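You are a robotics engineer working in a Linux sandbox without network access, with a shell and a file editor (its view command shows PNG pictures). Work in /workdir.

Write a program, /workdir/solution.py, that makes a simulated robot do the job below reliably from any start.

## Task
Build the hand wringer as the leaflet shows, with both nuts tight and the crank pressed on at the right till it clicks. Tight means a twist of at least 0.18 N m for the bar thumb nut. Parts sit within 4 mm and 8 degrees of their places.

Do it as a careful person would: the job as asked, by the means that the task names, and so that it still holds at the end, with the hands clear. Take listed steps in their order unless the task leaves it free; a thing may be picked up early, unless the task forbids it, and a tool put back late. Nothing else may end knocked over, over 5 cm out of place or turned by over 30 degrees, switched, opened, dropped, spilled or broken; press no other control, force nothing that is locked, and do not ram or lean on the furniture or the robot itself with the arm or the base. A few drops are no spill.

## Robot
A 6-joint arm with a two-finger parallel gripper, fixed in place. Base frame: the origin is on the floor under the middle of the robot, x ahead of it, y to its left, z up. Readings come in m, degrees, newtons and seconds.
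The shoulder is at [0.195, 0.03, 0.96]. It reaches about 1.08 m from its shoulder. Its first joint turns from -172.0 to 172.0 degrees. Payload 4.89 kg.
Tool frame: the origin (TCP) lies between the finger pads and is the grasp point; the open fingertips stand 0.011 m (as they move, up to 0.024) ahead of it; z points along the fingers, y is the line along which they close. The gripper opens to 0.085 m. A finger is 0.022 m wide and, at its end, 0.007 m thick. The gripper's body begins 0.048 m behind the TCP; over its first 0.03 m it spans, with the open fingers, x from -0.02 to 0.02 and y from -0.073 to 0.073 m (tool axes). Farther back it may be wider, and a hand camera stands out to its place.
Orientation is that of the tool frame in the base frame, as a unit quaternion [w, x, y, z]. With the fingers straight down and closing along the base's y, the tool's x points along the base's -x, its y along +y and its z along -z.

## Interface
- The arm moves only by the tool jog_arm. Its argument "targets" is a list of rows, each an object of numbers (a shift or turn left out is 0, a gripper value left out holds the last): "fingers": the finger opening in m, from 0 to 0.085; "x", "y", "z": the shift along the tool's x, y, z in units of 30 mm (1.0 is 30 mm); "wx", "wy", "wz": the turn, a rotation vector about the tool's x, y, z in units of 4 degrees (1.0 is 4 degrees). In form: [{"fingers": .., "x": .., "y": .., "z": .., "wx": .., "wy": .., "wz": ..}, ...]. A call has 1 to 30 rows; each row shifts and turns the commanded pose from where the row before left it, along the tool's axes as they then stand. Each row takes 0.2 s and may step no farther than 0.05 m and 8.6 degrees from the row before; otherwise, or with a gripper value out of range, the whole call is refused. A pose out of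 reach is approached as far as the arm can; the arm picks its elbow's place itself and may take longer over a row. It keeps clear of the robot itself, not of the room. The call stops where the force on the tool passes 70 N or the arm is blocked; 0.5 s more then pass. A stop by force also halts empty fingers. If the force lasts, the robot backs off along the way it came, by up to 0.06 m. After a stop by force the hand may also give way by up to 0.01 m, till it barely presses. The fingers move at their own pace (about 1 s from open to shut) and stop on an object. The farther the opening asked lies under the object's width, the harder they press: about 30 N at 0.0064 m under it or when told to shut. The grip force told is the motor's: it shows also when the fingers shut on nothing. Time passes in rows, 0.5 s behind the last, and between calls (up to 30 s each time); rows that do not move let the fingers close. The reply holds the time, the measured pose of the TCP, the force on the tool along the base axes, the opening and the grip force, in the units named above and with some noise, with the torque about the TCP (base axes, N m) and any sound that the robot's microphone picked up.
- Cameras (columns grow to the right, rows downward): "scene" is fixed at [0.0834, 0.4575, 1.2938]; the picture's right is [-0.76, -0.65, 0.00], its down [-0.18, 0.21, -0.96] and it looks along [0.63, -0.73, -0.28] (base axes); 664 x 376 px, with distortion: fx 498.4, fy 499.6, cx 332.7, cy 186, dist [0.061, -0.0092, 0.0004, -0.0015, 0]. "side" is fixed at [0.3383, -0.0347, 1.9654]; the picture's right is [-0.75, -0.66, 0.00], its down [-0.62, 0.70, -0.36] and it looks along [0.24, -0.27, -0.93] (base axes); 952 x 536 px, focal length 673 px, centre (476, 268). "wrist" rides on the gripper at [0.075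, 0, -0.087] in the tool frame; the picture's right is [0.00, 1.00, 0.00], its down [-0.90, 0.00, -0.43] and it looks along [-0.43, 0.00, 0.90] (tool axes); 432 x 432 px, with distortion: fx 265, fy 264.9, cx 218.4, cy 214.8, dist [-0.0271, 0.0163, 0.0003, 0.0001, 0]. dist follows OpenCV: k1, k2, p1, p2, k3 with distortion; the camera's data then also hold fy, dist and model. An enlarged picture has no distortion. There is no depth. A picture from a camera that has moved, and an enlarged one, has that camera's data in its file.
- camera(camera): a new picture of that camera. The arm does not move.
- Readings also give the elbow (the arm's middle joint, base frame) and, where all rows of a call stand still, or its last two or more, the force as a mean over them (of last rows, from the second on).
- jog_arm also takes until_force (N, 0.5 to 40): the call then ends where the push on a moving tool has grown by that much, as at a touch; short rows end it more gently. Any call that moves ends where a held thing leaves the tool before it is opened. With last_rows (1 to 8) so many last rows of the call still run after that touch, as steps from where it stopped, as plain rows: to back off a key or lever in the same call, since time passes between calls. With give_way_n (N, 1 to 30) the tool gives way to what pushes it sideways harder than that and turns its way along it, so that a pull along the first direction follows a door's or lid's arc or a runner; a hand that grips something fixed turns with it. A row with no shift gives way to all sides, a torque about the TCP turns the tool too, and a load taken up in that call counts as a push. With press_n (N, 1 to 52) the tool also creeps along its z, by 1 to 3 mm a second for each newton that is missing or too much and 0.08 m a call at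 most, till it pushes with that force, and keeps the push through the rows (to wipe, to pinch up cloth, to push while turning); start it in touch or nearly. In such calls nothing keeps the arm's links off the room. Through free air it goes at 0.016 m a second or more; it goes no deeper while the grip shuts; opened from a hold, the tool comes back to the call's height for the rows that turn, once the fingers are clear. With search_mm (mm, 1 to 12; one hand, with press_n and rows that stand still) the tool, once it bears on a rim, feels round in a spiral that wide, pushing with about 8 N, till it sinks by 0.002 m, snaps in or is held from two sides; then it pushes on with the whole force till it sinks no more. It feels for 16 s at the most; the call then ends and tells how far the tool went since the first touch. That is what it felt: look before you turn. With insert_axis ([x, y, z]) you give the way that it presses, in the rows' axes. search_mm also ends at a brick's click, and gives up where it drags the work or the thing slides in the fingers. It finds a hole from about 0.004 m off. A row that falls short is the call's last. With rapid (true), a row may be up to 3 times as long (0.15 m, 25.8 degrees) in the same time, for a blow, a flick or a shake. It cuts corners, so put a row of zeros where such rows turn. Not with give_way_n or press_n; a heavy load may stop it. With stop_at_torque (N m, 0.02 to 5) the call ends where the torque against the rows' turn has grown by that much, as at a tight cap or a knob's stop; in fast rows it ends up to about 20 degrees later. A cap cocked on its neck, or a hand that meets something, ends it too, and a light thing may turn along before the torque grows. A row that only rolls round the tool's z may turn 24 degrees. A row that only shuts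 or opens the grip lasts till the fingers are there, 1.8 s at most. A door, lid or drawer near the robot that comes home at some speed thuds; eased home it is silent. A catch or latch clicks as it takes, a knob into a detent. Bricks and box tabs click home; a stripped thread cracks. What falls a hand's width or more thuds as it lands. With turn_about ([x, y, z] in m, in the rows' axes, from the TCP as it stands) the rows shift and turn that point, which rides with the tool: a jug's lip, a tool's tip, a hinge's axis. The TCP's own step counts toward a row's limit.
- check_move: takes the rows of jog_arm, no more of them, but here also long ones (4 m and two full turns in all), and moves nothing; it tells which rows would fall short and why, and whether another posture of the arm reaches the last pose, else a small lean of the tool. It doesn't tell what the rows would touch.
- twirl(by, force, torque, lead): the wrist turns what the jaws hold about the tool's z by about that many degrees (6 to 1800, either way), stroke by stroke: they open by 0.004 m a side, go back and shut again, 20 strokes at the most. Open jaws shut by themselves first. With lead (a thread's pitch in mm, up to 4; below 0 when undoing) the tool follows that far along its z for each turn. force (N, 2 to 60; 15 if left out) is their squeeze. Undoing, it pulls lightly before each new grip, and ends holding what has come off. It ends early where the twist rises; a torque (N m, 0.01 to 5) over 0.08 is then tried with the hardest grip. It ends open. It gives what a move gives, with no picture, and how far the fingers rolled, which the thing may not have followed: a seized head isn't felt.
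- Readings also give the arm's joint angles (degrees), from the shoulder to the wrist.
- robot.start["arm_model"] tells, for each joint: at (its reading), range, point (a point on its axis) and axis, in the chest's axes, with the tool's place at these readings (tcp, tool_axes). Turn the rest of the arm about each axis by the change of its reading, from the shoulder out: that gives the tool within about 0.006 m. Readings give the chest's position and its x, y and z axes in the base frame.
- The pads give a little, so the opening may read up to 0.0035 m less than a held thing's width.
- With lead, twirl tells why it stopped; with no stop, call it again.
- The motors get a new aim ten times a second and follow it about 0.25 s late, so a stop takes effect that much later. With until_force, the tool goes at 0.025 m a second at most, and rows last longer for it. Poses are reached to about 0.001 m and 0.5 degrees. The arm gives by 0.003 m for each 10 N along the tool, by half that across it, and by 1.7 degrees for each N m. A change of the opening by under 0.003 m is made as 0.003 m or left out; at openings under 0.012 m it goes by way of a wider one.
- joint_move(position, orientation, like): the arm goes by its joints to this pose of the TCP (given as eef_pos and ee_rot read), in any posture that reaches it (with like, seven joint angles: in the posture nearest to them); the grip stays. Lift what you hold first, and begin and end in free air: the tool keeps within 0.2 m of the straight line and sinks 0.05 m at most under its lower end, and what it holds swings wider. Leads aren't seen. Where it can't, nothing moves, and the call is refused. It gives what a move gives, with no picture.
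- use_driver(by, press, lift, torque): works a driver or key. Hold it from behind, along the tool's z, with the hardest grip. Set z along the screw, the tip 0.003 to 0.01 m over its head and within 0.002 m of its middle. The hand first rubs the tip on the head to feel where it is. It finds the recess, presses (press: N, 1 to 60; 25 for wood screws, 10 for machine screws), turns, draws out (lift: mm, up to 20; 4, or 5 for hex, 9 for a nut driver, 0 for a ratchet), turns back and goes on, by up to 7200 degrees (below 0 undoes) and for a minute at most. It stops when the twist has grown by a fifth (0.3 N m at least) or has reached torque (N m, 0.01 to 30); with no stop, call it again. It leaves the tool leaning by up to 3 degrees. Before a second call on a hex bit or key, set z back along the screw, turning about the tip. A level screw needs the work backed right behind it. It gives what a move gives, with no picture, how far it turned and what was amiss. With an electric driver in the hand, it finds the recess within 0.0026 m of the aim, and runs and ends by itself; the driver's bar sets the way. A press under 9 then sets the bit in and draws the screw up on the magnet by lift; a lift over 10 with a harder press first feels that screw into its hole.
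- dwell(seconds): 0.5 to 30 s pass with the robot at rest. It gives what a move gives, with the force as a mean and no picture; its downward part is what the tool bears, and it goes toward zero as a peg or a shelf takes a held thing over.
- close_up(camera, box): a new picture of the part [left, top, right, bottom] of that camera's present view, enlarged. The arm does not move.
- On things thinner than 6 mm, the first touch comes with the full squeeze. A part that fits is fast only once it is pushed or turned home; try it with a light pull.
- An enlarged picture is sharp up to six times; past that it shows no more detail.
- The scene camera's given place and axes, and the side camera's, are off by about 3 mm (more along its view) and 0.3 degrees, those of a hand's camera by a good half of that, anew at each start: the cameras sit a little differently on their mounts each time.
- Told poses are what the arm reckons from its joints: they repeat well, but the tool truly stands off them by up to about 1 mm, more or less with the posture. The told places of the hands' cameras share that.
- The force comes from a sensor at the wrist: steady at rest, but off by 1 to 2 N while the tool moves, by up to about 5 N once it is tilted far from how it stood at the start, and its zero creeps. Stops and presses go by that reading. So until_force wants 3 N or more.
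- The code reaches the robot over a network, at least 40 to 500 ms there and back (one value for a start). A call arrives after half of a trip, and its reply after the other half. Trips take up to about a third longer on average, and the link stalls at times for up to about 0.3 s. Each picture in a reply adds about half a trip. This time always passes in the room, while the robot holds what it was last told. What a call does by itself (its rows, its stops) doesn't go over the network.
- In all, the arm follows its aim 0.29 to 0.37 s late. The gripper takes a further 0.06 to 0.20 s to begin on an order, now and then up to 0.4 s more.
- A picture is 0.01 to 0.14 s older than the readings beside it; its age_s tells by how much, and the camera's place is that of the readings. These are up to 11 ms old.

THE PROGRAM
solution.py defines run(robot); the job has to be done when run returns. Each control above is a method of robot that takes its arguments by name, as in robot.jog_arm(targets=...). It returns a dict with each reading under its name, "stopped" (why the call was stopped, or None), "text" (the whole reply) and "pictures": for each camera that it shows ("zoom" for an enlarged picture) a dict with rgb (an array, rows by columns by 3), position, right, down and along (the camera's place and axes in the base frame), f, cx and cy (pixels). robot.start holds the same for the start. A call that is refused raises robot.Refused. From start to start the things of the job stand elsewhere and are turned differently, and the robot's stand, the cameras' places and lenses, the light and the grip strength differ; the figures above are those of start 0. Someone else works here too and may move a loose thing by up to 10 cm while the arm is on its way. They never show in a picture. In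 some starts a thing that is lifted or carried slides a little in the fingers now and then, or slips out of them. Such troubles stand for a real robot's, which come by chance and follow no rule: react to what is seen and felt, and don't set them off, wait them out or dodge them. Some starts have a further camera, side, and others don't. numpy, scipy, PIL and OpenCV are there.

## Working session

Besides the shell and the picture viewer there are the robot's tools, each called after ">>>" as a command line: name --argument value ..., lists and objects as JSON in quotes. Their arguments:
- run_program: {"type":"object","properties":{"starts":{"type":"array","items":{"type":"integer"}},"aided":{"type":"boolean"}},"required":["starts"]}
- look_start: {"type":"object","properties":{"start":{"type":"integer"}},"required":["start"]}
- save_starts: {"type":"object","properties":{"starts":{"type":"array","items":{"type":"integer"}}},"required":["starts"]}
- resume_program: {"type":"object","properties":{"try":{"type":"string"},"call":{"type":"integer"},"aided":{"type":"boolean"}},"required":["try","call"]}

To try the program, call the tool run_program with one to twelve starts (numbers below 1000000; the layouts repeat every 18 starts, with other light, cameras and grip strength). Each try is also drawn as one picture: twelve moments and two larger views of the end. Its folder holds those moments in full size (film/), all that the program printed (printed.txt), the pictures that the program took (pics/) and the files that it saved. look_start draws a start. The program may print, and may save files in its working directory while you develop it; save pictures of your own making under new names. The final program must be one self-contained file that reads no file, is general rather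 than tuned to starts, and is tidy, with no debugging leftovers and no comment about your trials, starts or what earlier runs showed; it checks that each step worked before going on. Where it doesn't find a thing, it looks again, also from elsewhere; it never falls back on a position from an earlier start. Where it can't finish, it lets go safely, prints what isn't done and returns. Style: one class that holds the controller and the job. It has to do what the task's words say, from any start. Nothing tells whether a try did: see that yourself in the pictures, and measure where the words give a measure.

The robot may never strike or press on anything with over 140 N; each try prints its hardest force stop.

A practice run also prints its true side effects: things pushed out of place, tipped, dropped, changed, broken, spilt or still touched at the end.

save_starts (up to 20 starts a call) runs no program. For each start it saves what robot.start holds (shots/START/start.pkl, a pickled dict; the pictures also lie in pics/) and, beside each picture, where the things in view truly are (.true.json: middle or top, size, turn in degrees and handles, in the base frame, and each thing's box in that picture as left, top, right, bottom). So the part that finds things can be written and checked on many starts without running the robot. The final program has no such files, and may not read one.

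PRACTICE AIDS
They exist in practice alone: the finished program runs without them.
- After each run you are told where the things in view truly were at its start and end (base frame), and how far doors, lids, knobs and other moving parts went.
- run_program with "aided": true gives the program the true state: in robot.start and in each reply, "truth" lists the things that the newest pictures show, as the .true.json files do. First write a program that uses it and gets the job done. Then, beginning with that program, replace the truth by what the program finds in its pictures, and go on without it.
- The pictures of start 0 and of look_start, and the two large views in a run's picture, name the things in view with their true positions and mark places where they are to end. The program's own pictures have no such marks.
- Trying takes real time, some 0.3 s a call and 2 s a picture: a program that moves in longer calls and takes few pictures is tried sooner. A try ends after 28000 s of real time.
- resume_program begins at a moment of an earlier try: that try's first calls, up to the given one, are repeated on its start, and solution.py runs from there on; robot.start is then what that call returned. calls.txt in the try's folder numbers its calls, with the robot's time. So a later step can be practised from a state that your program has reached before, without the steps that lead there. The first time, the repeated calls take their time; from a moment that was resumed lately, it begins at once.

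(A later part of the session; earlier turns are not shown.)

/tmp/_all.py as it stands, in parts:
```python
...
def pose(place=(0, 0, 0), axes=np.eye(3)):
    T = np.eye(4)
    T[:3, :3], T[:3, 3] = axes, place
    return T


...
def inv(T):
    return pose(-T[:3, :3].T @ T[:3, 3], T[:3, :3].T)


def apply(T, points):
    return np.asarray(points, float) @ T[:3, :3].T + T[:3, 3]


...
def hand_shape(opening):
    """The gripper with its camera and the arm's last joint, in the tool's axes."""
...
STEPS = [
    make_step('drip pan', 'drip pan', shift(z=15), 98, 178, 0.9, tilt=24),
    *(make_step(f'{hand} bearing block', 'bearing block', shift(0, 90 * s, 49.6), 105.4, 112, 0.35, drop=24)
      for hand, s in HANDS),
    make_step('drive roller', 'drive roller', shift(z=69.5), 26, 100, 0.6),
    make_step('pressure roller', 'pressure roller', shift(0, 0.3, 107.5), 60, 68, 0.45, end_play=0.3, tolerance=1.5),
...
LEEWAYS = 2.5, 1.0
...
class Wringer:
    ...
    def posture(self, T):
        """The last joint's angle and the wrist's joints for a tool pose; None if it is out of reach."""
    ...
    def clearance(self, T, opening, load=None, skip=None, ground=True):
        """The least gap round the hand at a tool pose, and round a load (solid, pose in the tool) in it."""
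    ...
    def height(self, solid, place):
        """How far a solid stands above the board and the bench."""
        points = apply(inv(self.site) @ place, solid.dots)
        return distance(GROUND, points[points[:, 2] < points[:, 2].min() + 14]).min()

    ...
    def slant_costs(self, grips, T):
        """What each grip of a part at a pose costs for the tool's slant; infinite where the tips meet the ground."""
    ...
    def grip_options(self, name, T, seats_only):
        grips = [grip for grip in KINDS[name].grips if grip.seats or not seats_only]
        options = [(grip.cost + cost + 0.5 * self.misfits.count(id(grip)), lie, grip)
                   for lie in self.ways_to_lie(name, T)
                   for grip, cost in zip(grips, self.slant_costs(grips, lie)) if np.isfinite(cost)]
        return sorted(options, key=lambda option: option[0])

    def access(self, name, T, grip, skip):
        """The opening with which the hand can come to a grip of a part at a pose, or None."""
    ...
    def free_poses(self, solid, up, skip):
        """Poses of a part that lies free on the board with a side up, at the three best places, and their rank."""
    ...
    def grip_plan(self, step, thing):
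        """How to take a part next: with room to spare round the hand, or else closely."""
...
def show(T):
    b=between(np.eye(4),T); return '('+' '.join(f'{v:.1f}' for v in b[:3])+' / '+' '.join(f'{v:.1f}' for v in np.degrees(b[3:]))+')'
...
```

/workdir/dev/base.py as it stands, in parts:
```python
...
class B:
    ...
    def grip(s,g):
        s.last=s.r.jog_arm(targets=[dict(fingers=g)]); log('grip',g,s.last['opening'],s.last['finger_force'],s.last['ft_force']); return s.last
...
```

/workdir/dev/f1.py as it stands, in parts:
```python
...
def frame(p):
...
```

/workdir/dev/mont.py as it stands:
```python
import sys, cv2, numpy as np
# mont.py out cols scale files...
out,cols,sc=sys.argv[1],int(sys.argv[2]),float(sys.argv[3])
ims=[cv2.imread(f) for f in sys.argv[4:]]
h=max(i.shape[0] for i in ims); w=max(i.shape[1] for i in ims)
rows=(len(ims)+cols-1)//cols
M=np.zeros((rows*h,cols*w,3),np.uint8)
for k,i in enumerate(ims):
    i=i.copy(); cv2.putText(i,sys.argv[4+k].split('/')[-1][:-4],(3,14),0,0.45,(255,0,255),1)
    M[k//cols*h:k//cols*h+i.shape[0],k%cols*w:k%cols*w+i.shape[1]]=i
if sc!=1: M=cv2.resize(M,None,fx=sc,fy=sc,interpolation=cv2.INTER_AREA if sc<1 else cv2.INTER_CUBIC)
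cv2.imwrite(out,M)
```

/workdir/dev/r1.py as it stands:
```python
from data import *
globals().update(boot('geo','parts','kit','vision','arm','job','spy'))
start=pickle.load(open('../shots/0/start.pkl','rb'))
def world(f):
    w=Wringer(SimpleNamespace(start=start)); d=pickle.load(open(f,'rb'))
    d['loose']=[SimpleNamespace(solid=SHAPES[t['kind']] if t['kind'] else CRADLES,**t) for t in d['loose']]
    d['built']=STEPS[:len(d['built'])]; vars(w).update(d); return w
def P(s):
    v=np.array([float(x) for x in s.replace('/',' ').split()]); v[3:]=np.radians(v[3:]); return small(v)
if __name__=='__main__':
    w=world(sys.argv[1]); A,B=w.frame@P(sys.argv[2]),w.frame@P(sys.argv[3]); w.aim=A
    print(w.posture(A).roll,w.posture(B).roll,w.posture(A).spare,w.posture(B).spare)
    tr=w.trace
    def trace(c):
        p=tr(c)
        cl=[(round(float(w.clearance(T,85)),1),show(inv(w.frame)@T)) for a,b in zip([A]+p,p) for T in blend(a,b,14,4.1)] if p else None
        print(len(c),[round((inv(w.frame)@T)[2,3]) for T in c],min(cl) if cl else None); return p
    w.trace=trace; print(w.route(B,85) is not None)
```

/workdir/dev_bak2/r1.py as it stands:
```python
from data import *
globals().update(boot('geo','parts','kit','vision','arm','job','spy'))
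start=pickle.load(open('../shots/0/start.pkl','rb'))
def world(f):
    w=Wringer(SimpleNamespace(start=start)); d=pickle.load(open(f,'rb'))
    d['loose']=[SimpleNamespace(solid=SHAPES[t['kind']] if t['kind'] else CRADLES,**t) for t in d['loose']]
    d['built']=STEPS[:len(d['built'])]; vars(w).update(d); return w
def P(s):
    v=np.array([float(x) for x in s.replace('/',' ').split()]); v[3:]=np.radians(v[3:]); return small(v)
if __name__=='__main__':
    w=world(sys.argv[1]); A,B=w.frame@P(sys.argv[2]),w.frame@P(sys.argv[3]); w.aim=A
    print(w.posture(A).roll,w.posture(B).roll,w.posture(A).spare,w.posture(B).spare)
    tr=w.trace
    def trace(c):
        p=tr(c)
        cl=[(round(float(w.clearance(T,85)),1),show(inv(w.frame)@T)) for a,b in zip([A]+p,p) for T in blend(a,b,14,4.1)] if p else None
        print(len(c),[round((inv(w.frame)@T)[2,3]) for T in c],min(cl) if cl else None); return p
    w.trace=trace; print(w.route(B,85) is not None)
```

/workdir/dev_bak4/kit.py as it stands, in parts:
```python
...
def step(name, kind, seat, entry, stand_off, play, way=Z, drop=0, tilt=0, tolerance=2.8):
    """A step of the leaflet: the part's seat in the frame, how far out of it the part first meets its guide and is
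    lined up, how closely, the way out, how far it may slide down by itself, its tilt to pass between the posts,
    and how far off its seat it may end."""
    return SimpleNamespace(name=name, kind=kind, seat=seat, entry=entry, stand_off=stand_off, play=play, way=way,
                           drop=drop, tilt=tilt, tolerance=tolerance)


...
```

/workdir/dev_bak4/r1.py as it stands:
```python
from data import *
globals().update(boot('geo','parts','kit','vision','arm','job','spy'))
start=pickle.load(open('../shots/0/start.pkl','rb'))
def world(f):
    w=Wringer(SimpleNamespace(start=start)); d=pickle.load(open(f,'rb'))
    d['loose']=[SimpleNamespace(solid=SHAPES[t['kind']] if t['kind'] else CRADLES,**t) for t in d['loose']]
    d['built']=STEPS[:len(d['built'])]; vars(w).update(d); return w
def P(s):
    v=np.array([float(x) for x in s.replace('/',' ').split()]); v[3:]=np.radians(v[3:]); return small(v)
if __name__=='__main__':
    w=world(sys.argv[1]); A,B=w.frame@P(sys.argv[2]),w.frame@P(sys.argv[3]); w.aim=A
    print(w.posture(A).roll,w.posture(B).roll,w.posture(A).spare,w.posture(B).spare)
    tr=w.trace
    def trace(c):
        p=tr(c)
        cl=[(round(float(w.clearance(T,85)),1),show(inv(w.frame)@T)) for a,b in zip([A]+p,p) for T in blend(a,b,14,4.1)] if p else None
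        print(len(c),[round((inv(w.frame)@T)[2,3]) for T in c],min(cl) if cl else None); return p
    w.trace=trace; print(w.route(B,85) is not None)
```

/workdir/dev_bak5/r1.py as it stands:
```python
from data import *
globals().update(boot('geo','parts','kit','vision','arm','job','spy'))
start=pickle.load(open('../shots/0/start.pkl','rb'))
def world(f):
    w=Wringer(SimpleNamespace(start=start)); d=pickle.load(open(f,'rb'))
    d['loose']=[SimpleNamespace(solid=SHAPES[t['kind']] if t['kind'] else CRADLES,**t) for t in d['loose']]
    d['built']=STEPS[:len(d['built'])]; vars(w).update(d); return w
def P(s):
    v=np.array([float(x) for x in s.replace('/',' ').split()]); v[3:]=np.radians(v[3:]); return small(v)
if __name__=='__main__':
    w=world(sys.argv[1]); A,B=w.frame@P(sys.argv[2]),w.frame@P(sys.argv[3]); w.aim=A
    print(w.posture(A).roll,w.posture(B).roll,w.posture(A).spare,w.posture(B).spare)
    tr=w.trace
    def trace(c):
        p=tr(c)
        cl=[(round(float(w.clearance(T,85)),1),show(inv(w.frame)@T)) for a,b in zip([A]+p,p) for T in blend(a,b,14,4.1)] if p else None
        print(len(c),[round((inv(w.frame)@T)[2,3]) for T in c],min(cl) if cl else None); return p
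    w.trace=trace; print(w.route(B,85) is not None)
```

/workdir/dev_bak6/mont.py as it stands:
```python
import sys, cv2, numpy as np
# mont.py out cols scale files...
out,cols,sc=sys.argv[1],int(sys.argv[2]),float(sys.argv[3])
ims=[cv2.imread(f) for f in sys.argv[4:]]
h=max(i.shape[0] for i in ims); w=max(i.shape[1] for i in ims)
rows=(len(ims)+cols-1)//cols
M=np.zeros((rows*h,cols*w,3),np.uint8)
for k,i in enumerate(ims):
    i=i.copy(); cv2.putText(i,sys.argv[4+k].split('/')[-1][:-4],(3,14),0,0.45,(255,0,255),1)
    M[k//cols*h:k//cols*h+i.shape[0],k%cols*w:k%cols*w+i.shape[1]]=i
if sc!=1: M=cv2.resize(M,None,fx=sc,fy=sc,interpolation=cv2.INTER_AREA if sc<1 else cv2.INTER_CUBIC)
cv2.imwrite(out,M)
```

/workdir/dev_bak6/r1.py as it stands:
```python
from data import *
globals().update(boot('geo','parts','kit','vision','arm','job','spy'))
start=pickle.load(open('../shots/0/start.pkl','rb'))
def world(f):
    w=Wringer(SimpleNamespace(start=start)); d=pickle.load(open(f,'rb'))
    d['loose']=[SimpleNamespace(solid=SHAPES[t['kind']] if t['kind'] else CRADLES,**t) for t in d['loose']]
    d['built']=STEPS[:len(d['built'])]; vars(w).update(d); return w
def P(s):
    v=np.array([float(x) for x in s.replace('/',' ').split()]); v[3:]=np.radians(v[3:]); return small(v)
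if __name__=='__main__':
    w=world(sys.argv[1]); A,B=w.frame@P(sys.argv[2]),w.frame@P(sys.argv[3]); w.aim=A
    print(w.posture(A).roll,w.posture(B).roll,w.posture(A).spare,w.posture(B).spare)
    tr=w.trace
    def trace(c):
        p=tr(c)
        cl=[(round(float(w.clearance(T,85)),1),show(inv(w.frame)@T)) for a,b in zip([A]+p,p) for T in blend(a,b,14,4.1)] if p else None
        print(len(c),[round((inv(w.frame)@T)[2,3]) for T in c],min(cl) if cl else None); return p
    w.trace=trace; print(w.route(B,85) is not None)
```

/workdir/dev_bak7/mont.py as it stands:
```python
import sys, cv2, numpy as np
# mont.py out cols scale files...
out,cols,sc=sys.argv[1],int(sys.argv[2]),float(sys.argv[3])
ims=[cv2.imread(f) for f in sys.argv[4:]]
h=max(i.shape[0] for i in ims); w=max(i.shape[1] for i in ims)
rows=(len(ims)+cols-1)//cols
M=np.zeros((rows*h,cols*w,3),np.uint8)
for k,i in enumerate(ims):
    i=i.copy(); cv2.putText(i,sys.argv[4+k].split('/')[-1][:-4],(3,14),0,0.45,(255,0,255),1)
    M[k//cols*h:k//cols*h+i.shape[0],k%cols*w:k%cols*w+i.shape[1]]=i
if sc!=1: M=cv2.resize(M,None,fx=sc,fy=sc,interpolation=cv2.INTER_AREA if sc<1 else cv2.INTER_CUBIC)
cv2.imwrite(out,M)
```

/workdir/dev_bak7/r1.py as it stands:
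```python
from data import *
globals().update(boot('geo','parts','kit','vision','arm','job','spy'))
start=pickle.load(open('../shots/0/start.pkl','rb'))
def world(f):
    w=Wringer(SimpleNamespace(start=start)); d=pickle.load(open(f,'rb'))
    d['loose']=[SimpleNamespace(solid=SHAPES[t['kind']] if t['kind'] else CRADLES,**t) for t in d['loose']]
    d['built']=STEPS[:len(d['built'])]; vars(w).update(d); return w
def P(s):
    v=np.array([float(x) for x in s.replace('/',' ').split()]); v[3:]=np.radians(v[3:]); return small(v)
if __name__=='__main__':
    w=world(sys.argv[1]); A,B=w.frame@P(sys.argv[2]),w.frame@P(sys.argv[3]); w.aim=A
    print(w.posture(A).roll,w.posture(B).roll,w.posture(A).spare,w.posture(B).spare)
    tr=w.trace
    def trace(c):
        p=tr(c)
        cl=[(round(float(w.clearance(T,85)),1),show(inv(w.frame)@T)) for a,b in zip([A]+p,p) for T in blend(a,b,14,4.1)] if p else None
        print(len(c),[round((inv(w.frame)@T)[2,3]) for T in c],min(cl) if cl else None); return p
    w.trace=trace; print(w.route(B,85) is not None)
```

>>> run_program --starts '[1042,1038,1043,1044,1033,1019,1029,1012]'

```text
start 1042: the program ran to its end; ended at 1322 s after 611 calls; force stops 0; side effects: none; picture: runs/042_start1042/film.png
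truly, at the start (base frame, m): drip pan middle [0.352, -0.429, 0.901], turned -96.0 degrees; bearing block middle [0.376, -0.176, 0.905], turned 44.0 degrees; pressure block middle [0.53, -0.19, 0.909], turned -95.0 degrees; bearing block middle [0.45, -0.229, 0.905], turned -151.0 degrees; pressure block middle [0.58, -0.206, 0.909], turned -38.0 degrees; drive roller middle [0.49, -0.03, 0.915], turned -90.0 degrees; pressure roller middle [0.49, -0.11, 0.915], turned -90.0 degrees; top bar middle [0.599, -0.724, 0.905], turned 89.0 degrees; bar thumb nut middle [0.488, -0.645, 0.899], turned 149.0 degrees; bar thumb nut middle [0.666, -0.652, 0.887], turned 12.0 degrees; wringer crank middle [0.478, -0.556, 0.903], turned 120.0 degrees
truly, at the end (base frame, m): drip pan middle [0.55, -0.349, 0.916], turned -90.0 degrees; bearing block middle [0.55, -0.26, 0.955], turned 90.0 degrees; pressure block middle [0.55, -0.44, 1.028], turned -90.0 degrees; bearing block middle [0.55, -0.44, 0.955], turned -90.0 degrees; pressure block middle [0.55, -0.26, 1.029], turned 90.0 degrees; drive roller middle [0.551, -0.362, 0.962], turned 180.0 degrees; pressure roller middle [0.55, -0.35, 0.999], turned 180.0 degrees; top bar middle [0.55, -0.35, 1.06], turned 90.0 degrees; bar thumb nut middle [0.528, -0.26, 1.065], turned -178.0 degrees; bar thumb nut middle [0.573, -0.44, 1.065], turned -34.0 degrees; wringer crank middle [0.55, -0.485, 0.939], turned 179.0 degrees; wringer frame middle [0.55, -0.35, 0.98], turned -90.0 degrees; hand wringer work board middle [0.49, -0.38, 0.896], turned -90.0 degrees
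truly, parts that move: counter zero key slides from 0 (shut) to 3 (open) mm: -0 at the start, -0 to -0 on the way, -0 at the end; clothes peg jaw turns from 0 (shut) to 16 (open) degrees: -0 at the start, -0 to -0 on the way, -0 at the end; token counter switch turns from 0 (shut) to 40 (open) degrees: -0 at the start, -0 to -0 on the way, -0 at the end; print key slides from 0 (shut) to 3 (open) mm: -0 at the start, -0 to -0 on the way, -0 at the end
The drip pan has slipped out of the fingers.
built 11

start 1038: the program ran to its end; ended at 1709 s after 675 calls; force stops 0; side effects: none; picture: runs/042_start1038/film.png
truly, at the start (base frame, m): drip pan middle [0.445, -0.35, 0.901], turned -87.0 degrees; bearing block middle [0.41, -0.208, 0.905], turned 4.0 degrees; pressure block middle [0.58, -0.19, 0.909], turned -95.0 degrees; bearing block middle [0.485, -0.18, 0.905], turned 131.0 degrees; pressure block middle [0.719, -0.485, 0.892], turned -74.0 degrees; drive roller middle [0.54, -0.03, 0.915], turned -90.0 degrees; pressure roller middle [0.54, -0.11, 0.915], turned -90.0 degrees; top bar middle [0.499, -0.764, 0.905], turned -103.0 degrees; bar thumb nut middle [0.53, -0.629, 0.899], turned -173.0 degrees; bar thumb nut middle [0.739, -0.638, 0.887], turned 178.0 degrees; wringer crank middle [0.479, -0.541, 0.903], turned 103.0 degrees
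truly, at the end (base frame, m): drip pan middle [0.6, -0.349, 0.916], turned -90.0 degrees; bearing block middle [0.6, -0.26, 0.955], turned 90.0 degrees; pressure block middle [0.6, -0.44, 1.028], turned -90.0 degrees; bearing block middle [0.6, -0.44, 0.955], turned 90.0 degrees; pressure block middle [0.6, -0.26, 1.029], turned -90.0 degrees; drive roller middle [0.6, -0.362, 0.962], turned -180.0 degrees; pressure roller middle [0.599, -0.351, 0.999], turned -180.0 degrees; top bar middle [0.6, -0.35, 1.06], turned -90.0 degrees; bar thumb nut middle [0.577, -0.26, 1.065], turned 3.0 degrees; bar thumb nut middle [0.623, -0.44, 1.065], turned -112.0 degrees; wringer crank middle [0.6, -0.485, 0.939], turned 179.0 degrees; wringer frame middle [0.6, -0.35, 0.98], turned -90.0 degrees; hand wringer work board middle [0.54, -0.38, 0.896], turned -90.0 degrees
truly, parts that move: counter zero key slides from 0 (shut) to 3 (open) mm: -0 at the start, -0 to -0 on the way, -0 at the end; token counter switch turns from 0 (shut) to 40 (open) degrees: -0 at the start, -0 to -0 on the way, -0 at the end; ticket printer switch turns from 0 (shut) to 40 (open) degrees: 40 at the start, 40 to 40 on the way, 40 at the end; token counter weighing pan slides from -2 (shut) to 24 (open) mm: 0 at the start, 0 to 0 on the way, 0 at the end
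The top bar has slipped out of the fingers.
built 11

start 1043: the program ran to its end; ended at 1259 s after 491 calls; force stops 0; side effects: none; picture: runs/042_start1043/film.png
truly, at the start (base frame, m): drip pan middle [0.377, -0.27, 0.901], turned 87.0 degrees; bearing block middle [0.341, -0.149, 0.905], turned 52.0 degrees; pressure block middle [0.498, -0.149, 0.909], turned 116.0 degrees; bearing block middle [0.45, -0.14, 0.905], turned 6.0 degrees; pressure block middle [0.642, -0.418, 0.909], turned 79.0 degrees; drive roller middle [0.49, 0.02, 0.915], turned -90.0 degrees; pressure roller middle [0.49, -0.06, 0.915], turned -90.0 degrees; top bar middle [0.444, -0.715, 0.905], turned 139.0 degrees; bar thumb nut middle [0.52, -0.59, 0.899], turned -90.0 degrees; bar thumb nut middle [0.665, -0.592, 0.887], turned 80.0 degrees; wringer crank middle [0.473, -0.532, 0.903], turned -80.0 degrees; hand wringer work board middle [0.49, -0.33, 0.896], turned -90.0 degrees; wringer frame middle [0.55, -0.3, 0.98], turned -90.0 degrees
truly, at the end (base frame, m): drip pan middle [0.55, -0.3, 0.916], turned 90.0 degrees; bearing block middle [0.55, -0.39, 0.955], turned 90.0 degrees; pressure block middle [0.55, -0.39, 1.028], turned -90.0 degrees; bearing block middle [0.551, -0.21, 0.955], turned 90.0 degrees; pressure block middle [0.55, -0.21, 1.028], turned -90.0 degrees; drive roller middle [0.551, -0.312, 0.962], turned 180.0 degrees; pressure roller middle [0.55, -0.301, 0.999], turned 180.0 degrees; top bar middle [0.551, -0.3, 1.06], turned 90.0 degrees; bar thumb nut middle [0.527, -0.21, 1.065], turned -111.0 degrees; bar thumb nut middle [0.573, -0.39, 1.065], turned -19.0 degrees; wringer crank middle [0.551, -0.435,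 0.939], turned -22.0 degrees; wringer frame middle [0.55, -0.3, 0.98], turned -90.0 degrees; hand wringer work board middle [0.49, -0.33, 0.896], turned -90.0 degrees
truly, parts that move: counter zero key slides from 0 (shut) to 3 (open) mm: -0 at the start, -0 to -0 on the way, -0 at the end; token counter switch turns from 0 (shut) to 40 (open) degrees: -0 at the start, -0 to -0 on the way, -0 at the end; moisture meter switch turns from 0 (shut) to 40 (open) degrees: -0 at the start, -0 to -0 on the way, -0 at the end; token counter weighing pan slides from -2 (shut) to 24 (open) mm: 0 at the start, 0 to 0 on the way, 0 at the end; ticket printer switch turns from 0 (shut) to 40 (open) degrees: 40 at the start, 40 to 40 on the way, 40 at the end
built 11

start 1044: the program ran to its end; ended at 2011 s after 555 calls; force stops 0; side effects: none; picture: runs/042_start1044/film.png
truly, at the start (base frame, m): drip pan middle [0.544, -0.352, 0.901], turned 0.0 degrees; bearing block middle [0.502, -0.136, 0.905], turned -166.0 degrees; pressure block middle [0.676, -0.154, 0.909], turned 15.0 degrees; bearing block middle [0.603, -0.229, 0.905], turned 38.0 degrees; pressure block middle [0.761, -0.155, 0.909], turned 31.0 degrees; drive roller middle [0.64, 0.02, 0.915], turned -90.0 degrees; pressure roller middle [0.64, -0.06, 0.915], turned -90.0 degrees; top bar middle [0.692, -0.687, 0.905], turned -25.0 degrees; bar thumb nut middle [0.555, -0.602, 0.899], turned -109.0 degrees; bar thumb nut middle [0.729, -0.567, 0.899], turned 109.0 degrees; wringer crank middle [0.496, -0.512, 0.902], turned -12.0 degrees; wringer frame middle [0.7, -0.3, 0.98], turned -90.0 degrees; hand wringer work board middle [0.64, -0.33, 0.896], turned -90.0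 degrees
truly, at the end (base frame, m): drip pan middle [0.7, -0.301, 0.916], turned -90.0 degrees; bearing block middle [0.701, -0.39, 0.955], turned -90.0 degrees; pressure block middle [0.7, -0.21, 1.029], turned 90.0 degrees; bearing block middle [0.701, -0.209, 0.955], turned -90.0 degrees; pressure block middle [0.7, -0.39, 1.029], turned 90.0 degrees; drive roller middle [0.701, -0.313, 0.962], turned 180.0 degrees; pressure roller middle [0.7, -0.3, 0.999], turned 180.0 degrees; top bar middle [0.701, -0.301, 1.06], turned -90.0 degrees; bar thumb nut middle [0.677, -0.21, 1.065], turned -92.0 degrees; bar thumb nut middle [0.723, -0.39, 1.065], turned 99.0 degrees; wringer crank middle [0.494, -0.512, 0.9], turned -9.0 degrees; wringer frame middle [0.7, -0.3, 0.98], turned -90.0 degrees; hand wringer work board middle [0.64, -0.33, 0.896], turned -90.0 degrees
truly, parts that move: counter zero key slides from 0 (shut) to 3 (open) mm: -0 at the start, -0 to -0 on the way, -0 at the end; token counter switch turns from 0 (shut) to 40 (open) degrees: -0 at the start, -0 to -0 on the way, -0 at the end; ticket printer switch turns from 0 (shut) to 40 (open) degrees: 40 at the start, 40 to 40 on the way, 40 at the end; token counter weighing pan slides from -2 (shut) to 24 (open) mm: 0 at the start, 0 to 0 on the way, 0 at the end
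Stopped: the crank could not be fitted. Not done: crank
built 10

start 1033: the program ran to its end; ended at 1162 s after 456 calls; force stops 0; side effects: none; picture: runs/042_start1033/film.png
truly, at the start (base frame, m): drip pan middle [0.427, -0.261, 0.901], turned -85.0 degrees; bearing block middle [0.42, -0.132, 0.905], turned -70.0 degrees; pressure block middle [0.566, -0.089, 0.909], turned 31.0 degrees; bearing block middle [0.491, -0.073, 0.905], turned -51.0 degrees; pressure block middle [0.632, -0.09, 0.909], turned 86.0 degrees; drive roller middle [0.54, 0.07, 0.915], turned -90.0 degrees; pressure roller middle [0.54, -0.01, 0.915], turned -90.0 degrees; top bar middle [0.533, -0.675, 0.905], turned -76.0 degrees; bar thumb nut middle [0.534, -0.512, 0.899], turned 33.0 degrees; bar thumb nut middle [0.673, -0.58, 0.899], turned -118.0 degrees; wringer crank middle [0.422, -0.439, 0.903], turned -45.0 degrees
truly, at the end (base frame, m): drip pan middle [0.6, -0.249, 0.916], turned -90.0 degrees; bearing block middle [0.601, -0.16, 0.955], turned -90.0 degrees; pressure block middle [0.6, -0.34, 1.029], turned 90.0 degrees; bearing block middle [0.601, -0.34, 0.955], turned -90.0 degrees; pressure block middle [0.6, -0.16, 1.029], turned 90.0 degrees; drive roller middle [0.601, -0.262, 0.962], turned -180.0 degrees; pressure roller middle [0.6, -0.25, 0.999], turned -180.0 degrees; top bar middle [0.6, -0.25, 1.06], turned -90.0 degrees; bar thumb nut middle [0.577, -0.16, 1.065], turned 9.0 degrees; bar thumb nut middle [0.623, -0.34, 1.065], turned -109.0 degrees; wringer crank middle [0.601, -0.385, 0.939], turned -177.0 degrees; wringer frame middle [0.6, -0.25, 0.98], turned -90.0 degrees; hand wringer work board middle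 [0.54, -0.28, 0.896], turned -90.0 degrees
truly, parts that move: counter zero key slides from 0 (shut) to 3 (open) mm: -0 at the start, -0 to -0 on the way, -0 at the end; token counter switch turns from 0 (shut) to 40 (open) degrees: -0 at the start, -0 to -0 on the way, -0 at the end; ticket printer switch turns from 0 (shut) to 40 (open) degrees: 40 at the start, 40 to 40 on the way, 40 at the end; print key slides from 0 (shut) to 3 (open) mm: -0 at the start, -0 to -0 on the way, -0 at the end; token counter weighing pan slides from -2 (shut) to 24 (open) mm: 0 at the start, 0 to 0 on the way, 0 at the end
built 11

start 1019: the program ran to its end; ended at 1389 s after 535 calls; force stops 0; side effects: none; picture: runs/042_start1019/film.png
truly, at the start (base frame, m): drip pan middle [0.495, -0.25, 0.901], turned -87.0 degrees; bearing block middle [0.451, -0.14, 0.905], turned 85.0 degrees; pressure block middle [0.63, -0.09, 0.909], turned -95.0 degrees; bearing block middle [0.559, -0.074, 0.905], turned 46.0 degrees; pressure block middle [0.7, -0.09, 0.909], turned -5.0 degrees; drive roller middle [0.59, 0.07, 0.915], turned -90.0 degrees; pressure roller middle [0.59, -0.01, 0.915], turned -90.0 degrees; top bar middle [0.544, -0.696, 0.903], turned -142.0 degrees; bar thumb nut middle [0.599, -0.54, 0.899], turned 135.0 degrees; bar thumb nut middle [0.659, -0.511, 0.899], turned 87.0 degrees; wringer crank middle [0.476, -0.483, 0.903], turned 47.0 degrees
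truly, at the end (base frame, m): drip pan middle [0.65, -0.25, 0.916], turned -90.0 degrees; bearing block middle [0.65, -0.161, 0.955], turned 90.0 degrees; pressure block middle [0.65, -0.161, 1.028], turned -90.0 degrees; bearing block middle [0.65, -0.341, 0.955], turned 90.0 degrees; pressure block middle [0.65, -0.341, 1.029], turned 90.0 degrees; drive roller middle [0.651, -0.262, 0.962], turned -180.0 degrees; pressure roller middle [0.65, -0.25, 0.999], turned -180.0 degrees; top bar middle [0.65, -0.25, 1.06], turned -90.0 degrees; bar thumb nut middle [0.627, -0.16, 1.065], turned 139.0 degrees; bar thumb nut middle [0.673, -0.34, 1.065], turned 97.0 degrees; wringer crank middle [0.65, -0.385, 0.939], turned -178.0 degrees; wringer frame middle [0.65, -0.25, 0.98], turned -90.0 degrees; hand wringer work board middle [0.59, -0.28, 0.896], turned -90.0 degrees
truly, parts that move: clothes peg jaw turns from 0 (shut) to 16 (open) degrees: -0 at the start, -0 to -0 on the way, -0 at the end; moisture meter switch turns from 0 (shut) to 40 (open) degrees: -0 at the start, -0 to -0 on the way, -0 at the end; counter zero key slides from 0 (shut) to 3 (open) mm: -0 at the start, -0 to -0 on the way, -0 at the end; token counter switch turns from 0 (shut) to 40 (open) degrees: -0 at the start, -0 to -0 on the way, -0 at the end; ticket printer switch turns from 0 (shut) to 40 (open) degrees: 40 at the start, 40 to 40 on the way, 40 at the end; token counter weighing pan slides from -2 (shut) to 24 (open) mm: 0 at the start, 0 to 0 on the way, 0 at the end
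The crank has slipped out of the fingers.
built 11

start 1029: the program ran to its end; ended at 1448 s after 527 calls; force stops 0; side effects: none; picture: runs/042_start1029/film.png
truly, at the start (base frame, m): drip pan middle [0.452, -0.313, 0.901], turned 102.0 degrees; bearing block middle [0.41, -0.177, 0.905], turned -73.0 degrees; pressure block middle [0.58, -0.09, 0.909], turned -95.0 degrees; bearing block middle [0.488, -0.11, 0.905], turned -80.0 degrees; pressure block middle [0.65, -0.09, 0.909], turned -5.0 degrees; drive roller middle [0.54, 0.07, 0.915], turned -90.0 degrees; pressure roller middle [0.54, -0.01, 0.915], turned -90.0 degrees; top bar middle [0.493, -0.686, 0.904], turned -26.0 degrees; bar thumb nut middle [0.472, -0.542, 0.899], turned -88.0 degrees; bar thumb nut middle [0.63, -0.567, 0.899], turned 88.0 degrees; wringer crank middle [0.438, -0.459, 0.903], turned 53.0 degrees; wringer frame middle [0.6, -0.25, 0.98], turned -90.0 degrees; hand wringer work board middle [0.54, -0.28, 0.896], turned -90.0 degrees
truly, at the end (base frame, m): drip pan middle [0.6, -0.25, 0.916], turned 90.0 degrees; bearing block middle [0.601, -0.16, 0.955], turned -90.0 degrees; pressure block middle [0.6, -0.34, 1.029], turned -90.0 degrees; bearing block middle [0.6, -0.34, 0.955], turned -90.0 degrees; pressure block middle [0.6, -0.16, 1.028], turned 90.0 degrees; drive roller middle [0.601, -0.261, 0.962], turned 180.0 degrees; pressure roller middle [0.6, -0.25, 0.999], turned -180.0 degrees; top bar middle [0.601, -0.25, 1.06], turned -90.0 degrees; bar thumb nut middle [0.577, -0.16, 1.065], turned -73.0 degrees; bar thumb nut middle [0.623, -0.34, 1.065], turned 58.0 degrees; wringer crank middle [0.6, -0.385, 0.939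], turned -169.0 degrees; wringer frame middle [0.6, -0.25, 0.98], turned -90.0 degrees; hand wringer work board middle [0.54, -0.28, 0.896], turned -90.0 degrees
truly, parts that move: counter zero key slides from 0 (shut) to 3 (open) mm: -0 at the start, -0 to -0 on the way, -0 at the end; token counter switch turns from 0 (shut) to 40 (open) degrees: -0 at the start, -0 to -0 on the way, -0 at the end; clothes peg jaw turns from 0 (shut) to 16 (open) degrees: -0 at the start, -0 to -0 on the way, -0 at the end; ticket printer switch turns from 0 (shut) to 40 (open) degrees: 40 at the start, 40 to 40 on the way, 40 at the end; token counter weighing pan slides from -2 (shut) to 24 (open) mm: 0 at the start, 0 to 0 on the way, 0 at the end
built 11

start 1012: the program ran to its end; ended at 1345 s after 592 calls; force stops 0; side effects: none; picture: runs/042_start1012/film.png
truly, at the start (base frame, m): drip pan middle [0.393, -0.45, 0.901], turned -135.0 degrees; bearing block middle [0.384, -0.319, 0.905], turned -142.0 degrees; pressure block middle [0.53, -0.24, 0.909], turned -95.0 degrees; bearing block middle [0.45, -0.24, 0.905], turned 6.0 degrees; pressure block middle [0.6, -0.24, 0.909], turned -5.0 degrees; drive roller middle [0.49, -0.08, 0.915], turned -90.0 degrees; pressure roller middle [0.49, -0.16, 0.915], turned -90.0 degrees; top bar middle [0.49, -0.775, 0.905], turned 0.0 degrees; bar thumb nut middle [0.51, -0.716, 0.899], turned -105.0 degrees; bar thumb nut middle [0.677, -0.663, 0.887], turned -14.0 degrees; wringer crank middle [0.361, -0.624, 0.903], turned 47.0 degrees
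truly, at the end (base frame, m): drip pan middle [0.55, -0.399, 0.916], turned -90.0 degrees; bearing block middle [0.55, -0.489, 0.955], turned -90.0 degrees; pressure block middle [0.55, -0.309, 1.028], turned -90.0 degrees; bearing block middle [0.55, -0.309, 0.955], turned 90.0 degrees; pressure block middle [0.55, -0.489, 1.029], turned 90.0 degrees; drive roller middle [0.55, -0.41, 0.962], turned 180.0 degrees; pressure roller middle [0.55, -0.4, 0.999], turned 180.0 degrees; top bar middle [0.55, -0.4, 1.06], turned -90.0 degrees; bar thumb nut middle [0.527, -0.31, 1.065], turned -106.0 degrees; bar thumb nut middle [0.573, -0.49, 1.065], turned 44.0 degrees; wringer crank middle [0.55, -0.533, 0.94], turned -162.0 degrees; wringer frame middle [0.55, -0.4, 0.98], turned -90.0 degrees; hand wringer work board middle [0.49, -0.43, 0.896], turned -90.0 degrees
truly, parts that move: counter zero key slides from 0 (shut) to 3 (open) mm: -0 at the start, -0 to -0 on the way, -0 at the end; token counter switch turns from 0 (shut) to 40 (open) degrees: -0 at the start, -0 to -0 on the way, -0 at the end; moisture meter switch turns from 0 (shut) to 40 (open) degrees: -0 at the start, -0 to -0 on the way, -0 at the end; sealer time dial turns from 0 (shut) to 180 (open) degrees: 0 at the start, 0 to 0 on the way, 0 at the end; token counter weighing pan slides from -2 (shut) to 24 (open) mm: 0 at the start, 0 to 0 on the way, 0 at the end
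built 11
```

```bash
cd /workdir; ls runs | tail -9; awk '/===== crank/{on=1} on' runs/042_start1044/log.txt | cut -c1-190 | head -50
```

```text
038_start209
042_start1012
042_start1019
042_start1029
042_start1033
042_start1038
042_start1042
042_start1043
042_start1044
[434] ===== crank 1202.8
[440] measure crank 3 0.79 0.82 (-225.0 -183.5 7.4 / -9.4 -90.2 -5.5) 0.5
[440] plan None 1213.5
[440] shove None
[446] measure crank 3 0.8 0.82 (-224.9 -183.3 7.2 / -9.3 -90.2 -5.5) 0.4
[446] plan None 1253.5
[446] shove None
[452] measure crank 3 0.8 0.82 (-225.0 -183.3 7.3 / -9.3 -90.2 -5.5) 0.4
[452] plan None 1293.7
[452] shove None
[458] measure crank 3 0.79 0.82 (-225.0 -183.3 7.2 / -9.4 -90.2 -5.5) 0.3
[458] plan None 1333.8
[458] shove None
[464] measure crank 3 0.8 0.82 (-225.0 -183.3 7.2 / -9.3 -90.2 -5.6) 0.3
[464] plan None 1374.0
[464] shove None
[470] measure crank 3 0.8 0.82 (-225.0 -183.3 7.3 / -9.4 -90.2 -5.5) 0.4
[470] plan None 1414.1
[470] shove None
[476] measure crank 3 0.79 0.82 (-225.1 -183.3 7.3 / -9.3 -90.3 -5.6) 0.5
[476] plan None 1454.3
[476] shove None
[482] measure crank 3 0.8 0.81 (-225.1 -183.4 7.2 / -9.3 -90.2 -5.5) 0.4
[482] plan None 1494.4
[482] shove None
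[488] measure crank 3 0.8 0.82 (-225.0 -183.4 7.4 / -9.3 -90.2 -5.6) 0.5
[488] plan None 1534.5
[488] shove None
[494] measure crank 3 0.79 0.82 (-224.8 -183.3 7.2 / -9.3 -90.3 -5.6) 0.4
[494] plan None 1574.8
[494] shove None
[500] measure crank 3 0.79 0.82 (-224.9 -183.3 7.3 / -9.3 -90.2 -5.6) 0.5
[500] plan None 1614.9
[500] shove None
[506] measure crank 3 0.8 0.82 (-225.1 -183.3 7.2 / -9.3 -90.2 -5.5) 0.3
[506] plan None 1655.2
[506] shove None
[512] measure crank 3 0.8 0.82 (-225.0 -183.3 7.4 / -9.3 -90.3 -5.6) 0.6
[512] plan None 1695.5
[512] shove None
[518] measure crank 3 0.79 0.82 (-225.1 -183.5 7.1 / -9.3 -90.3 -5.5) 0.2
[518] plan None 1735.8
[518] shove None
[524] measure crank 3 0.8 0.83 (-225.0 -183.3 7.4 / -9.3 -90.2 -5.6) 0.5
[524] plan None 1775.9
[524] shove None
[530] measure crank 3 0.8 0.81 (-224.9 -183.3 7.2 / -9.4 -90.2 -5.5) 0.3
[530] plan None 1816.3
[530] shove None
[536] measure crank 3 0.79 0.82 (-224.8 -183.3 7.3 / -9.4 -90.2 -5.5) 0.4
```

```bash
cd /workdir; for r in 029_start54 032_start126; do awk '/===== crank/{on=1} on' runs/$r/log.txt | cut -c1-150 | head -4; done; P=runs/042_start1044/pics; python dev/mont.py my/a.png 3 1 $(ls $P/*zoom.png | tail -3); ls runs/042_start1044/state*| tail -12 | tr '\n' ' '; grep -n "GROUND\|BENCH\|WORK_AREA\|^ROOM" -A1 dev/parts.py
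```

```text
[444] ===== crank 1035.6
[450] measure crank 3 0.79 0.85 (-223.3 -184.8 7.5 / -9.3 -90.1 -5.5) 0.2
[450] plan True 1044.8
[453] last look 0.9 222 (-0.1 -0.5 -0.3 / 0.1 0.9 0.3) grip (17.1 -44.6 -48.0 / -84.9 -35.2 35.2) 32
[508] ===== crank 1112.2
[514] measure crank 3 0.78 0.84 (-223.8 -184.1 7.1 / -9.4 -90.0 -5.5) -0.3
[514] plan True 1120.0
[517] last look 0.94 223 (0.0 0.2 -0.3 / 0.1 0.9 0.1) grip (17.8 -49.6 -48.0 / -84.9 -35.2 35.2) 32
runs/042_start1044/state107.pkl runs/042_start1044/state13.pkl runs/042_start1044/state152.pkl runs/042_start1044/state184.pkl runs/042_start1044/state222.pkl runs/042_start1044/state256.pkl runs/042_start1044/state290.pkl runs/042_start1044/state328.pkl runs/042_start1044/state384.pkl runs/042_start1044/state434.pkl runs/042_start1044/state73.pkl 110:BENCH = -12.0
111:BOARD = box((-215, 95), (-430, 370), (BENCH, 0), 'board')
112:LEAFLET = prism([(102, BENCH), (253, 255), (298, BENCH)], (-32, 392), 'leaflet')
113:GROUND = shape([BOARD, box((-250, 500), (-1100, 900), (-60, BENCH), 'bench')])
114:ROOM = shape([LEAFLET, box((235, 500), (-1100, 900), (BENCH, 260), 'stock'),
115-              box((215, 500), (-1100, 900), (490, 900), 'shelf'), box((330, 500), (-1100, 900), (0, 900), 'wall')])
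116:WORK_AREA = shape([box((-252, 235), (-660, 520), (-40, 60), 'air')])
117-FRAME = frame_shape()
```

View /workdir/my/a.png

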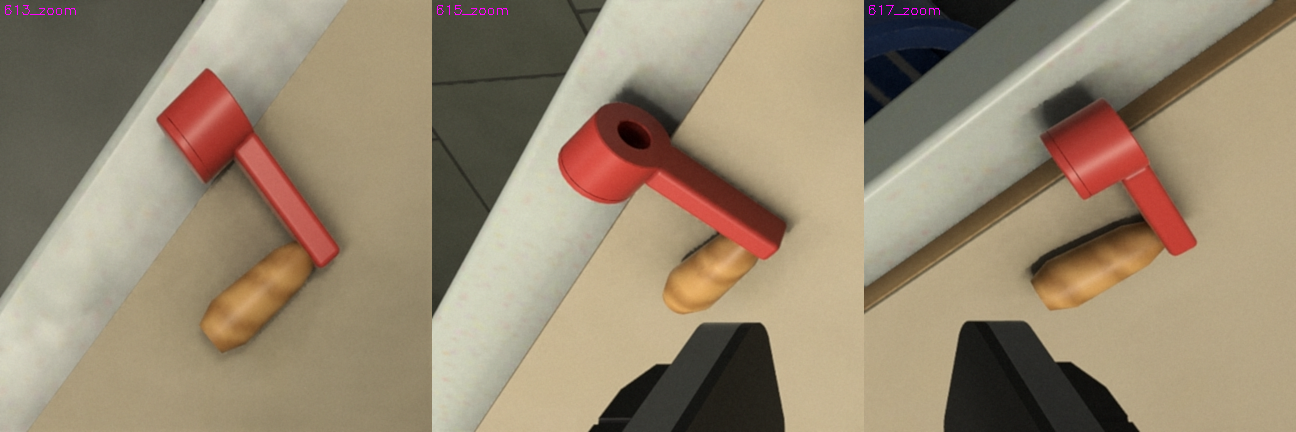

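```bash
cd /workdir/dev; export OMP_NUM_THREADS=1; cat > q3.py <<'E'
from r1 import *
import time
for run,st,ps in (('042_start1044',434,'-225.0 -183.5 7.4 / -9.4 -90.2 -5.5'),('032_start126',508,'-223.8 -184.1 7.1 / -9.4 -90.0 -5.5'),('032_start126',508,'-225.0 -183.5 7.4 / -9.4 -90.2 -5.5')):
    w=world(f'../runs/{run}/state{st}.pkl'); step=STEPS[-1]
    print([(t.kind,apply(inv(w.frame),t.pose[:3,3]).round()) for t in w.loose])
    t=[t for t in w.loose if t.kind=='crank'][0]; t.pose=w.frame@P(ps)
    t0=time.time(); p=w.grip_plan(step,t); print(run,p and show(p.grip.pose),round(time.time()-t0))
    for w.leeway in LEEWAYS:
        opts=w.grip_options('crank',t.pose,False)
        targets=w.free_poses(t.solid,-Y,t)
        costs=w.slant_costs([g for _,_,g in opts],targets[0][0])
        ok=[(o,c) for o,c in zip(opts,costs) if np.isfinite(c)]
        ok.sort(key=lambda x:x[0][0]+x[1])
        print(len(opts),len(targets),len(ok),'reach',sum(w.posture(o[1]@o[2].pose) is not None for o,c in ok),'access',sum(bool(w.access('crank',o[1],o[2],t)) for o,c in ok))
    for o,c in [x for x in ok if w.posture(x[0][1]@x[0][2].pose)][:6]:
        T=o[1]@o[2].pose; print('  ',show(o[2].pose),o[2].width,round(w.posture(T).roll),[round(w.height(hand_shape(k),T),1) for k in (18,21,24,27,32)],w.access('crank',o[1],o[2],t))
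E
python q3.py
```

```text
[(None, array([-61., 241.,  23.])), (None, array([-72., 320.,  23.])), ('crank', array([-218., -181.,    9.]))]
042_start1044 None 207
166 54 44 reach 44 access 32
166 54 44 reach 44 access 32
   (17.1 -44.6 -48.0 / -84.9 -35.2 35.2) 17.6 24 [np.float64(1.5), np.float64(1.6), np.float64(1.6), np.float64(1.8), np.float64(2.0)] 32
   (17.1 -44.6 -48.0 / 41.8 -100.8 -100.8) 17.6 -156 [np.float64(1.5), np.float64(1.6), np.float64(1.6), np.float64(1.8), np.float64(2.0)] 32
   (17.8 -49.6 -48.0 / -84.9 -35.2 35.2) 17.6 24 [np.float64(2.4), np.float64(2.5), np.float64(2.6), np.float64(2.7), np.float64(2.9)] 32
   (17.8 -49.6 -48.0 / 41.8 -100.8 -100.8) 17.6 -156 [np.float64(2.4), np.float64(2.5), np.float64(2.6), np.float64(2.7), np.float64(2.9)] 32
   (17.1 -53.1 -48.0 / -84.9 -35.2 35.2) 17.6 24 [np.float64(1.9), np.float64(1.9), np.float64(2.0), np.float64(2.1), np.float64(2.4)] 32
   (17.1 -53.1 -48.0 / 41.8 -100.8 -100.8) 17.6 -156 [np.float64(1.9), np.float64(1.9), np.float64(2.0), np.float64(2.1), np.float64(2.4)] 32
[(None, array([-60., 241.,  19.])), (None, array([-74., 320.,  23.])), ('crank', array([-228., -189.,    9.]))]
032_start126 (17.8 -49.6 -48.0 / -84.9 -35.2 35.2) 8
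144 54 36 reach 36 access 26
144 54 36 reach 36 access 26
   (17.8 -49.6 -48.0 / -84.9 -35.2 35.2) 17.6 24 [np.float64(2.0), np.float64(2.1), np.float64(2.2), np.float64(2.3), np.float64(2.6)] 32
   (17.8 -49.6 -48.0 / 41.8 -100.8 -100.8) 17.6 -156 [np.float64(2.0), np.float64(2.1), np.float64(2.2), np.float64(2.3), np.float64(2.6)] 32
   (17.1 -53.1 -48.0 / -84.9 -35.2 35.2) 17.6 24 [np.float64(1.5), np.float64(1.5), np.float64(1.6), np.float64(1.7), np.float64(2.0)] 32
   (17.1 -53.1 -48.0 / 41.8 -100.8 -100.8) 17.6 -156 [np.float64(1.5), np.float64(1.5), np.float64(1.6), np.float64(1.7), np.float64(2.0)] 32
   (19.0 -43.5 -48.0 / -80.9 -46.7 46.7) 17.6 31 [np.float64(1.6), np.float64(1.7), np.float64(1.8), np.float64(2.0), np.float64(2.3)] 32
   (19.0 -43.5 -48.0 / 52.4 -90.7 -90.7) 17.6 -149 [np.float64(1.6), np.float64(1.7), np.float64(1.8), np.float64(2.0), np.float64(2.3)] 32
[(None, array([-60., 241.,  19.])), (None, array([-74., 320.,  23.])), ('crank', array([-228., -189.,    9.]))]
032_start126 (17.1 -44.6 -48.0 / -84.9 -35.2 35.2) 8
166 54 44 reach 44 access 32
166 54 44 reach 44 access 32
   (17.1 -44.6 -48.0 / -84.9 -35.2 35.2) 17.6 24 [np.float64(1.5), np.float64(1.6), np.float64(1.6), np.float64(1.8), np.float64(2.0)] 32
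   (17.1 -44.6 -48.0 / 41.8 -100.8 -100.8) 17.6 -156 [np.float64(1.5), np.float64(1.6), np.float64(1.6), np.float64(1.8), np.float64(2.0)] 32
   (17.8 -49.6 -48.0 / -84.9 -35.2 35.2) 17.6 24 [np.float64(2.4), np.float64(2.5), np.float64(2.6), np.float64(2.7), np.float64(2.9)] 32
   (17.8 -49.6 -48.0 / 41.8 -100.8 -100.8) 17.6 -156 [np.float64(2.4), np.float64(2.5), np.float64(2.6), np.float64(2.7), np.float64(2.9)] 32
   (17.1 -53.1 -48.0 / -84.9 -35.2 35.2) 17.6 24 [np.float64(1.9), np.float64(1.9), np.float64(2.0), np.float64(2.1), np.float64(2.4)] 32
   (17.1 -53.1 -48.0 / 41.8 -100.8 -100.8) 17.6 -156 [np.float64(1.9), np.float64(1.9), np.float64(2.0), np.float64(2.1), np.float64(2.4)] 32
```

```bash
cd /workdir/dev; export OMP_NUM_THREADS=1; cat > q4.py <<'E'
from r1 import *
from collections import Counter
for run,st in (('042_start1044',434),('032_start126',508)):
    w=world(f'../runs/{run}/state{st}.pkl'); step=STEPS[-1]
    print(run,show(w.frame),{k:np.round(v,1) for k,v in vars(w.arm).items()})
    t=[t for t in w.loose if t.kind=='crank'][0]
    targets=w.free_poses(t.solid,-Y,t)
    opts=w.grip_options('crank',targets[0][0],True)
    way=w.frame[:3,:3]@step.way; seen={}
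    for c,lie,g in opts:
        tool=w.frame@step.seat@g.pose
        key=(round(np.degrees(np.arctan2(tool[1,2],-tool[2,2]))),int(np.sign(tool[0,1])))
        ps=[w.posture(pose(way*o)@tool) for o in (0,50)]
        seen.setdefault(key,[]).append((None if not all(ps) else (round(min(p.spare for p in ps)),round(max(abs(p.roll) for p in ps),1),round(w.clearance(tool,29,skip=t),1))))
    for k in sorted(seen):
        v=[x for x in seen[k] if x]
        print('  ',k,len(seen[k]),len(v),max(v,key=lambda x:x[2]) if v else '')
E
python q4.py | sed 's/np.float64//g'
```

```text
042_start1044 (700.9 -299.9 891.8 / -0.1 0.0 0.2) {'base': array([ 60.,   0., 960.]), 'upper': (425.0), 'fore': (391.9), 'offset': (134.0), 'link': (100.0), 'hand': (242.0), 'roll_limit': (171.0)}
   (25, -1) 9 8 (7, (144.1), (8.5))
   (25, 1) 9 8 (5, (38.0), (8.5))
   (30, -1) 8 0 
   (30, 1) 8 0 
   (35, -1) 9 0 
   (35, 1) 9 0 
   (40, -1) 9 0 
   (40, 1) 9 0 
   (45, -1) 8 0 
   (45, 1) 8 0 
   (50, -1) 10 0 
   (50, 1) 10 0 
   (55, -1) 10 0 
   (55, 1) 10 0 
   (60, -1) 13 0 
   (60, 1) 13 0 
   (65, -1) 15 0 
   (65, 1) 15 0 
   (70, -1) 16 0 
   (70, 1) 16 0 
   (75, -1) 19 0 
   (75, 1) 19 0 
   (80, -1) 21 0 
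   (80, 1) 21 0 
   (85, -1) 23 0 
   (85, 1) 23 0 
   (90, -1) 25 0 
   (90, 1) 25 0 
   (95, -1) 23 0 
   (95, 1) 23 0 
   (100, -1) 21 0 
   (100, 1) 21 0 
   (105, -1) 19 0 
   (105, 1) 19 0 
   (110, -1) 16 0 
   (110, 1) 16 0 
   (115, -1) 15 0 
   (115, 1) 15 0 
   (120, -1) 13 0 
   (120, 1) 13 0 
   (125, -1) 10 0 
   (125, 1) 10 0 
   (130, -1) 10 0 
   (130, 1) 10 0 
   (135, -1) 8 0 
   (135, 1) 8 0 
   (140, -1) 9 0 
   (140, 1) 9 0 
   (145, -1) 9 0 
   (145, 1) 9 0 
   (150, -1) 8 0 
   (150, 1) 8 0 
   (155, -1) 9 0 
   (155, 1) 9 0 
032_start126 (699.4 -300.1 890.6 / 0.0 0.2 -0.1) {'base': array([ 60.,   0., 960.]), 'upper': (425.0), 'fore': (392.0), 'offset': (134.0), 'link': (100.0), 'hand': (242.1), 'roll_limit': (171.0)}
   (25, -1) 9 9 (9, (143.9), (8.5))
   (25, 1) 9 9 (6, (38.2), (8.5))
   (30, -1) 8 0 
   (30, 1) 8 0 
   (35, -1) 9 0 
   (35, 1) 9 0 
   (40, -1) 9 0 
   (40, 1) 9 0 
   (45, -1) 8 0 
   (45, 1) 8 0 
   (50, -1) 10 0 
   (50, 1) 10 0 
   (55, -1) 10 0 
   (55, 1) 10 0 
   (60, -1) 13 0 
   (60, 1) 13 0 
   (65, -1) 15 0 
   (65, 1) 15 0 
   (70, -1) 16 0 
   (70, 1) 16 0 
   (75, -1) 19 0 
   (75, 1) 19 0 
   (80, -1) 21 0 
   (80, 1) 21 0 
   (85, -1) 23 0 
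   (85, 1) 23 0 
   (90, -1) 25 0 
   (90, 1) 25 0 
   (95, -1) 23 0 
   (95, 1) 23 0 
   (100, -1) 21 0 
   (100, 1) 21 0 
   (105, -1) 19 0 
   (105, 1) 19 0 
   (110, -1) 16 0 
   (110, 1) 16 0 
   (115, -1) 15 0 
   (115, 1) 15 0 
   (120, -1) 13 0 
   (120, 1) 13 0 
   (125, -1) 10 0 
   (125, 1) 10 0 
   (130, -1) 10 0 
   (130, 1) 10 0 
   (135, -1) 8 0 
   (135, 1) 8 0 
   (140, -1) 9 0 
   (140, 1) 9 0 
   (145, -1) 9 0 
   (145, 1) 9 0 
   (150, -1) 8 0 
   (150, 1) 8 0 
   (155, -1) 9 0 
   (155, 1) 9 0 
```

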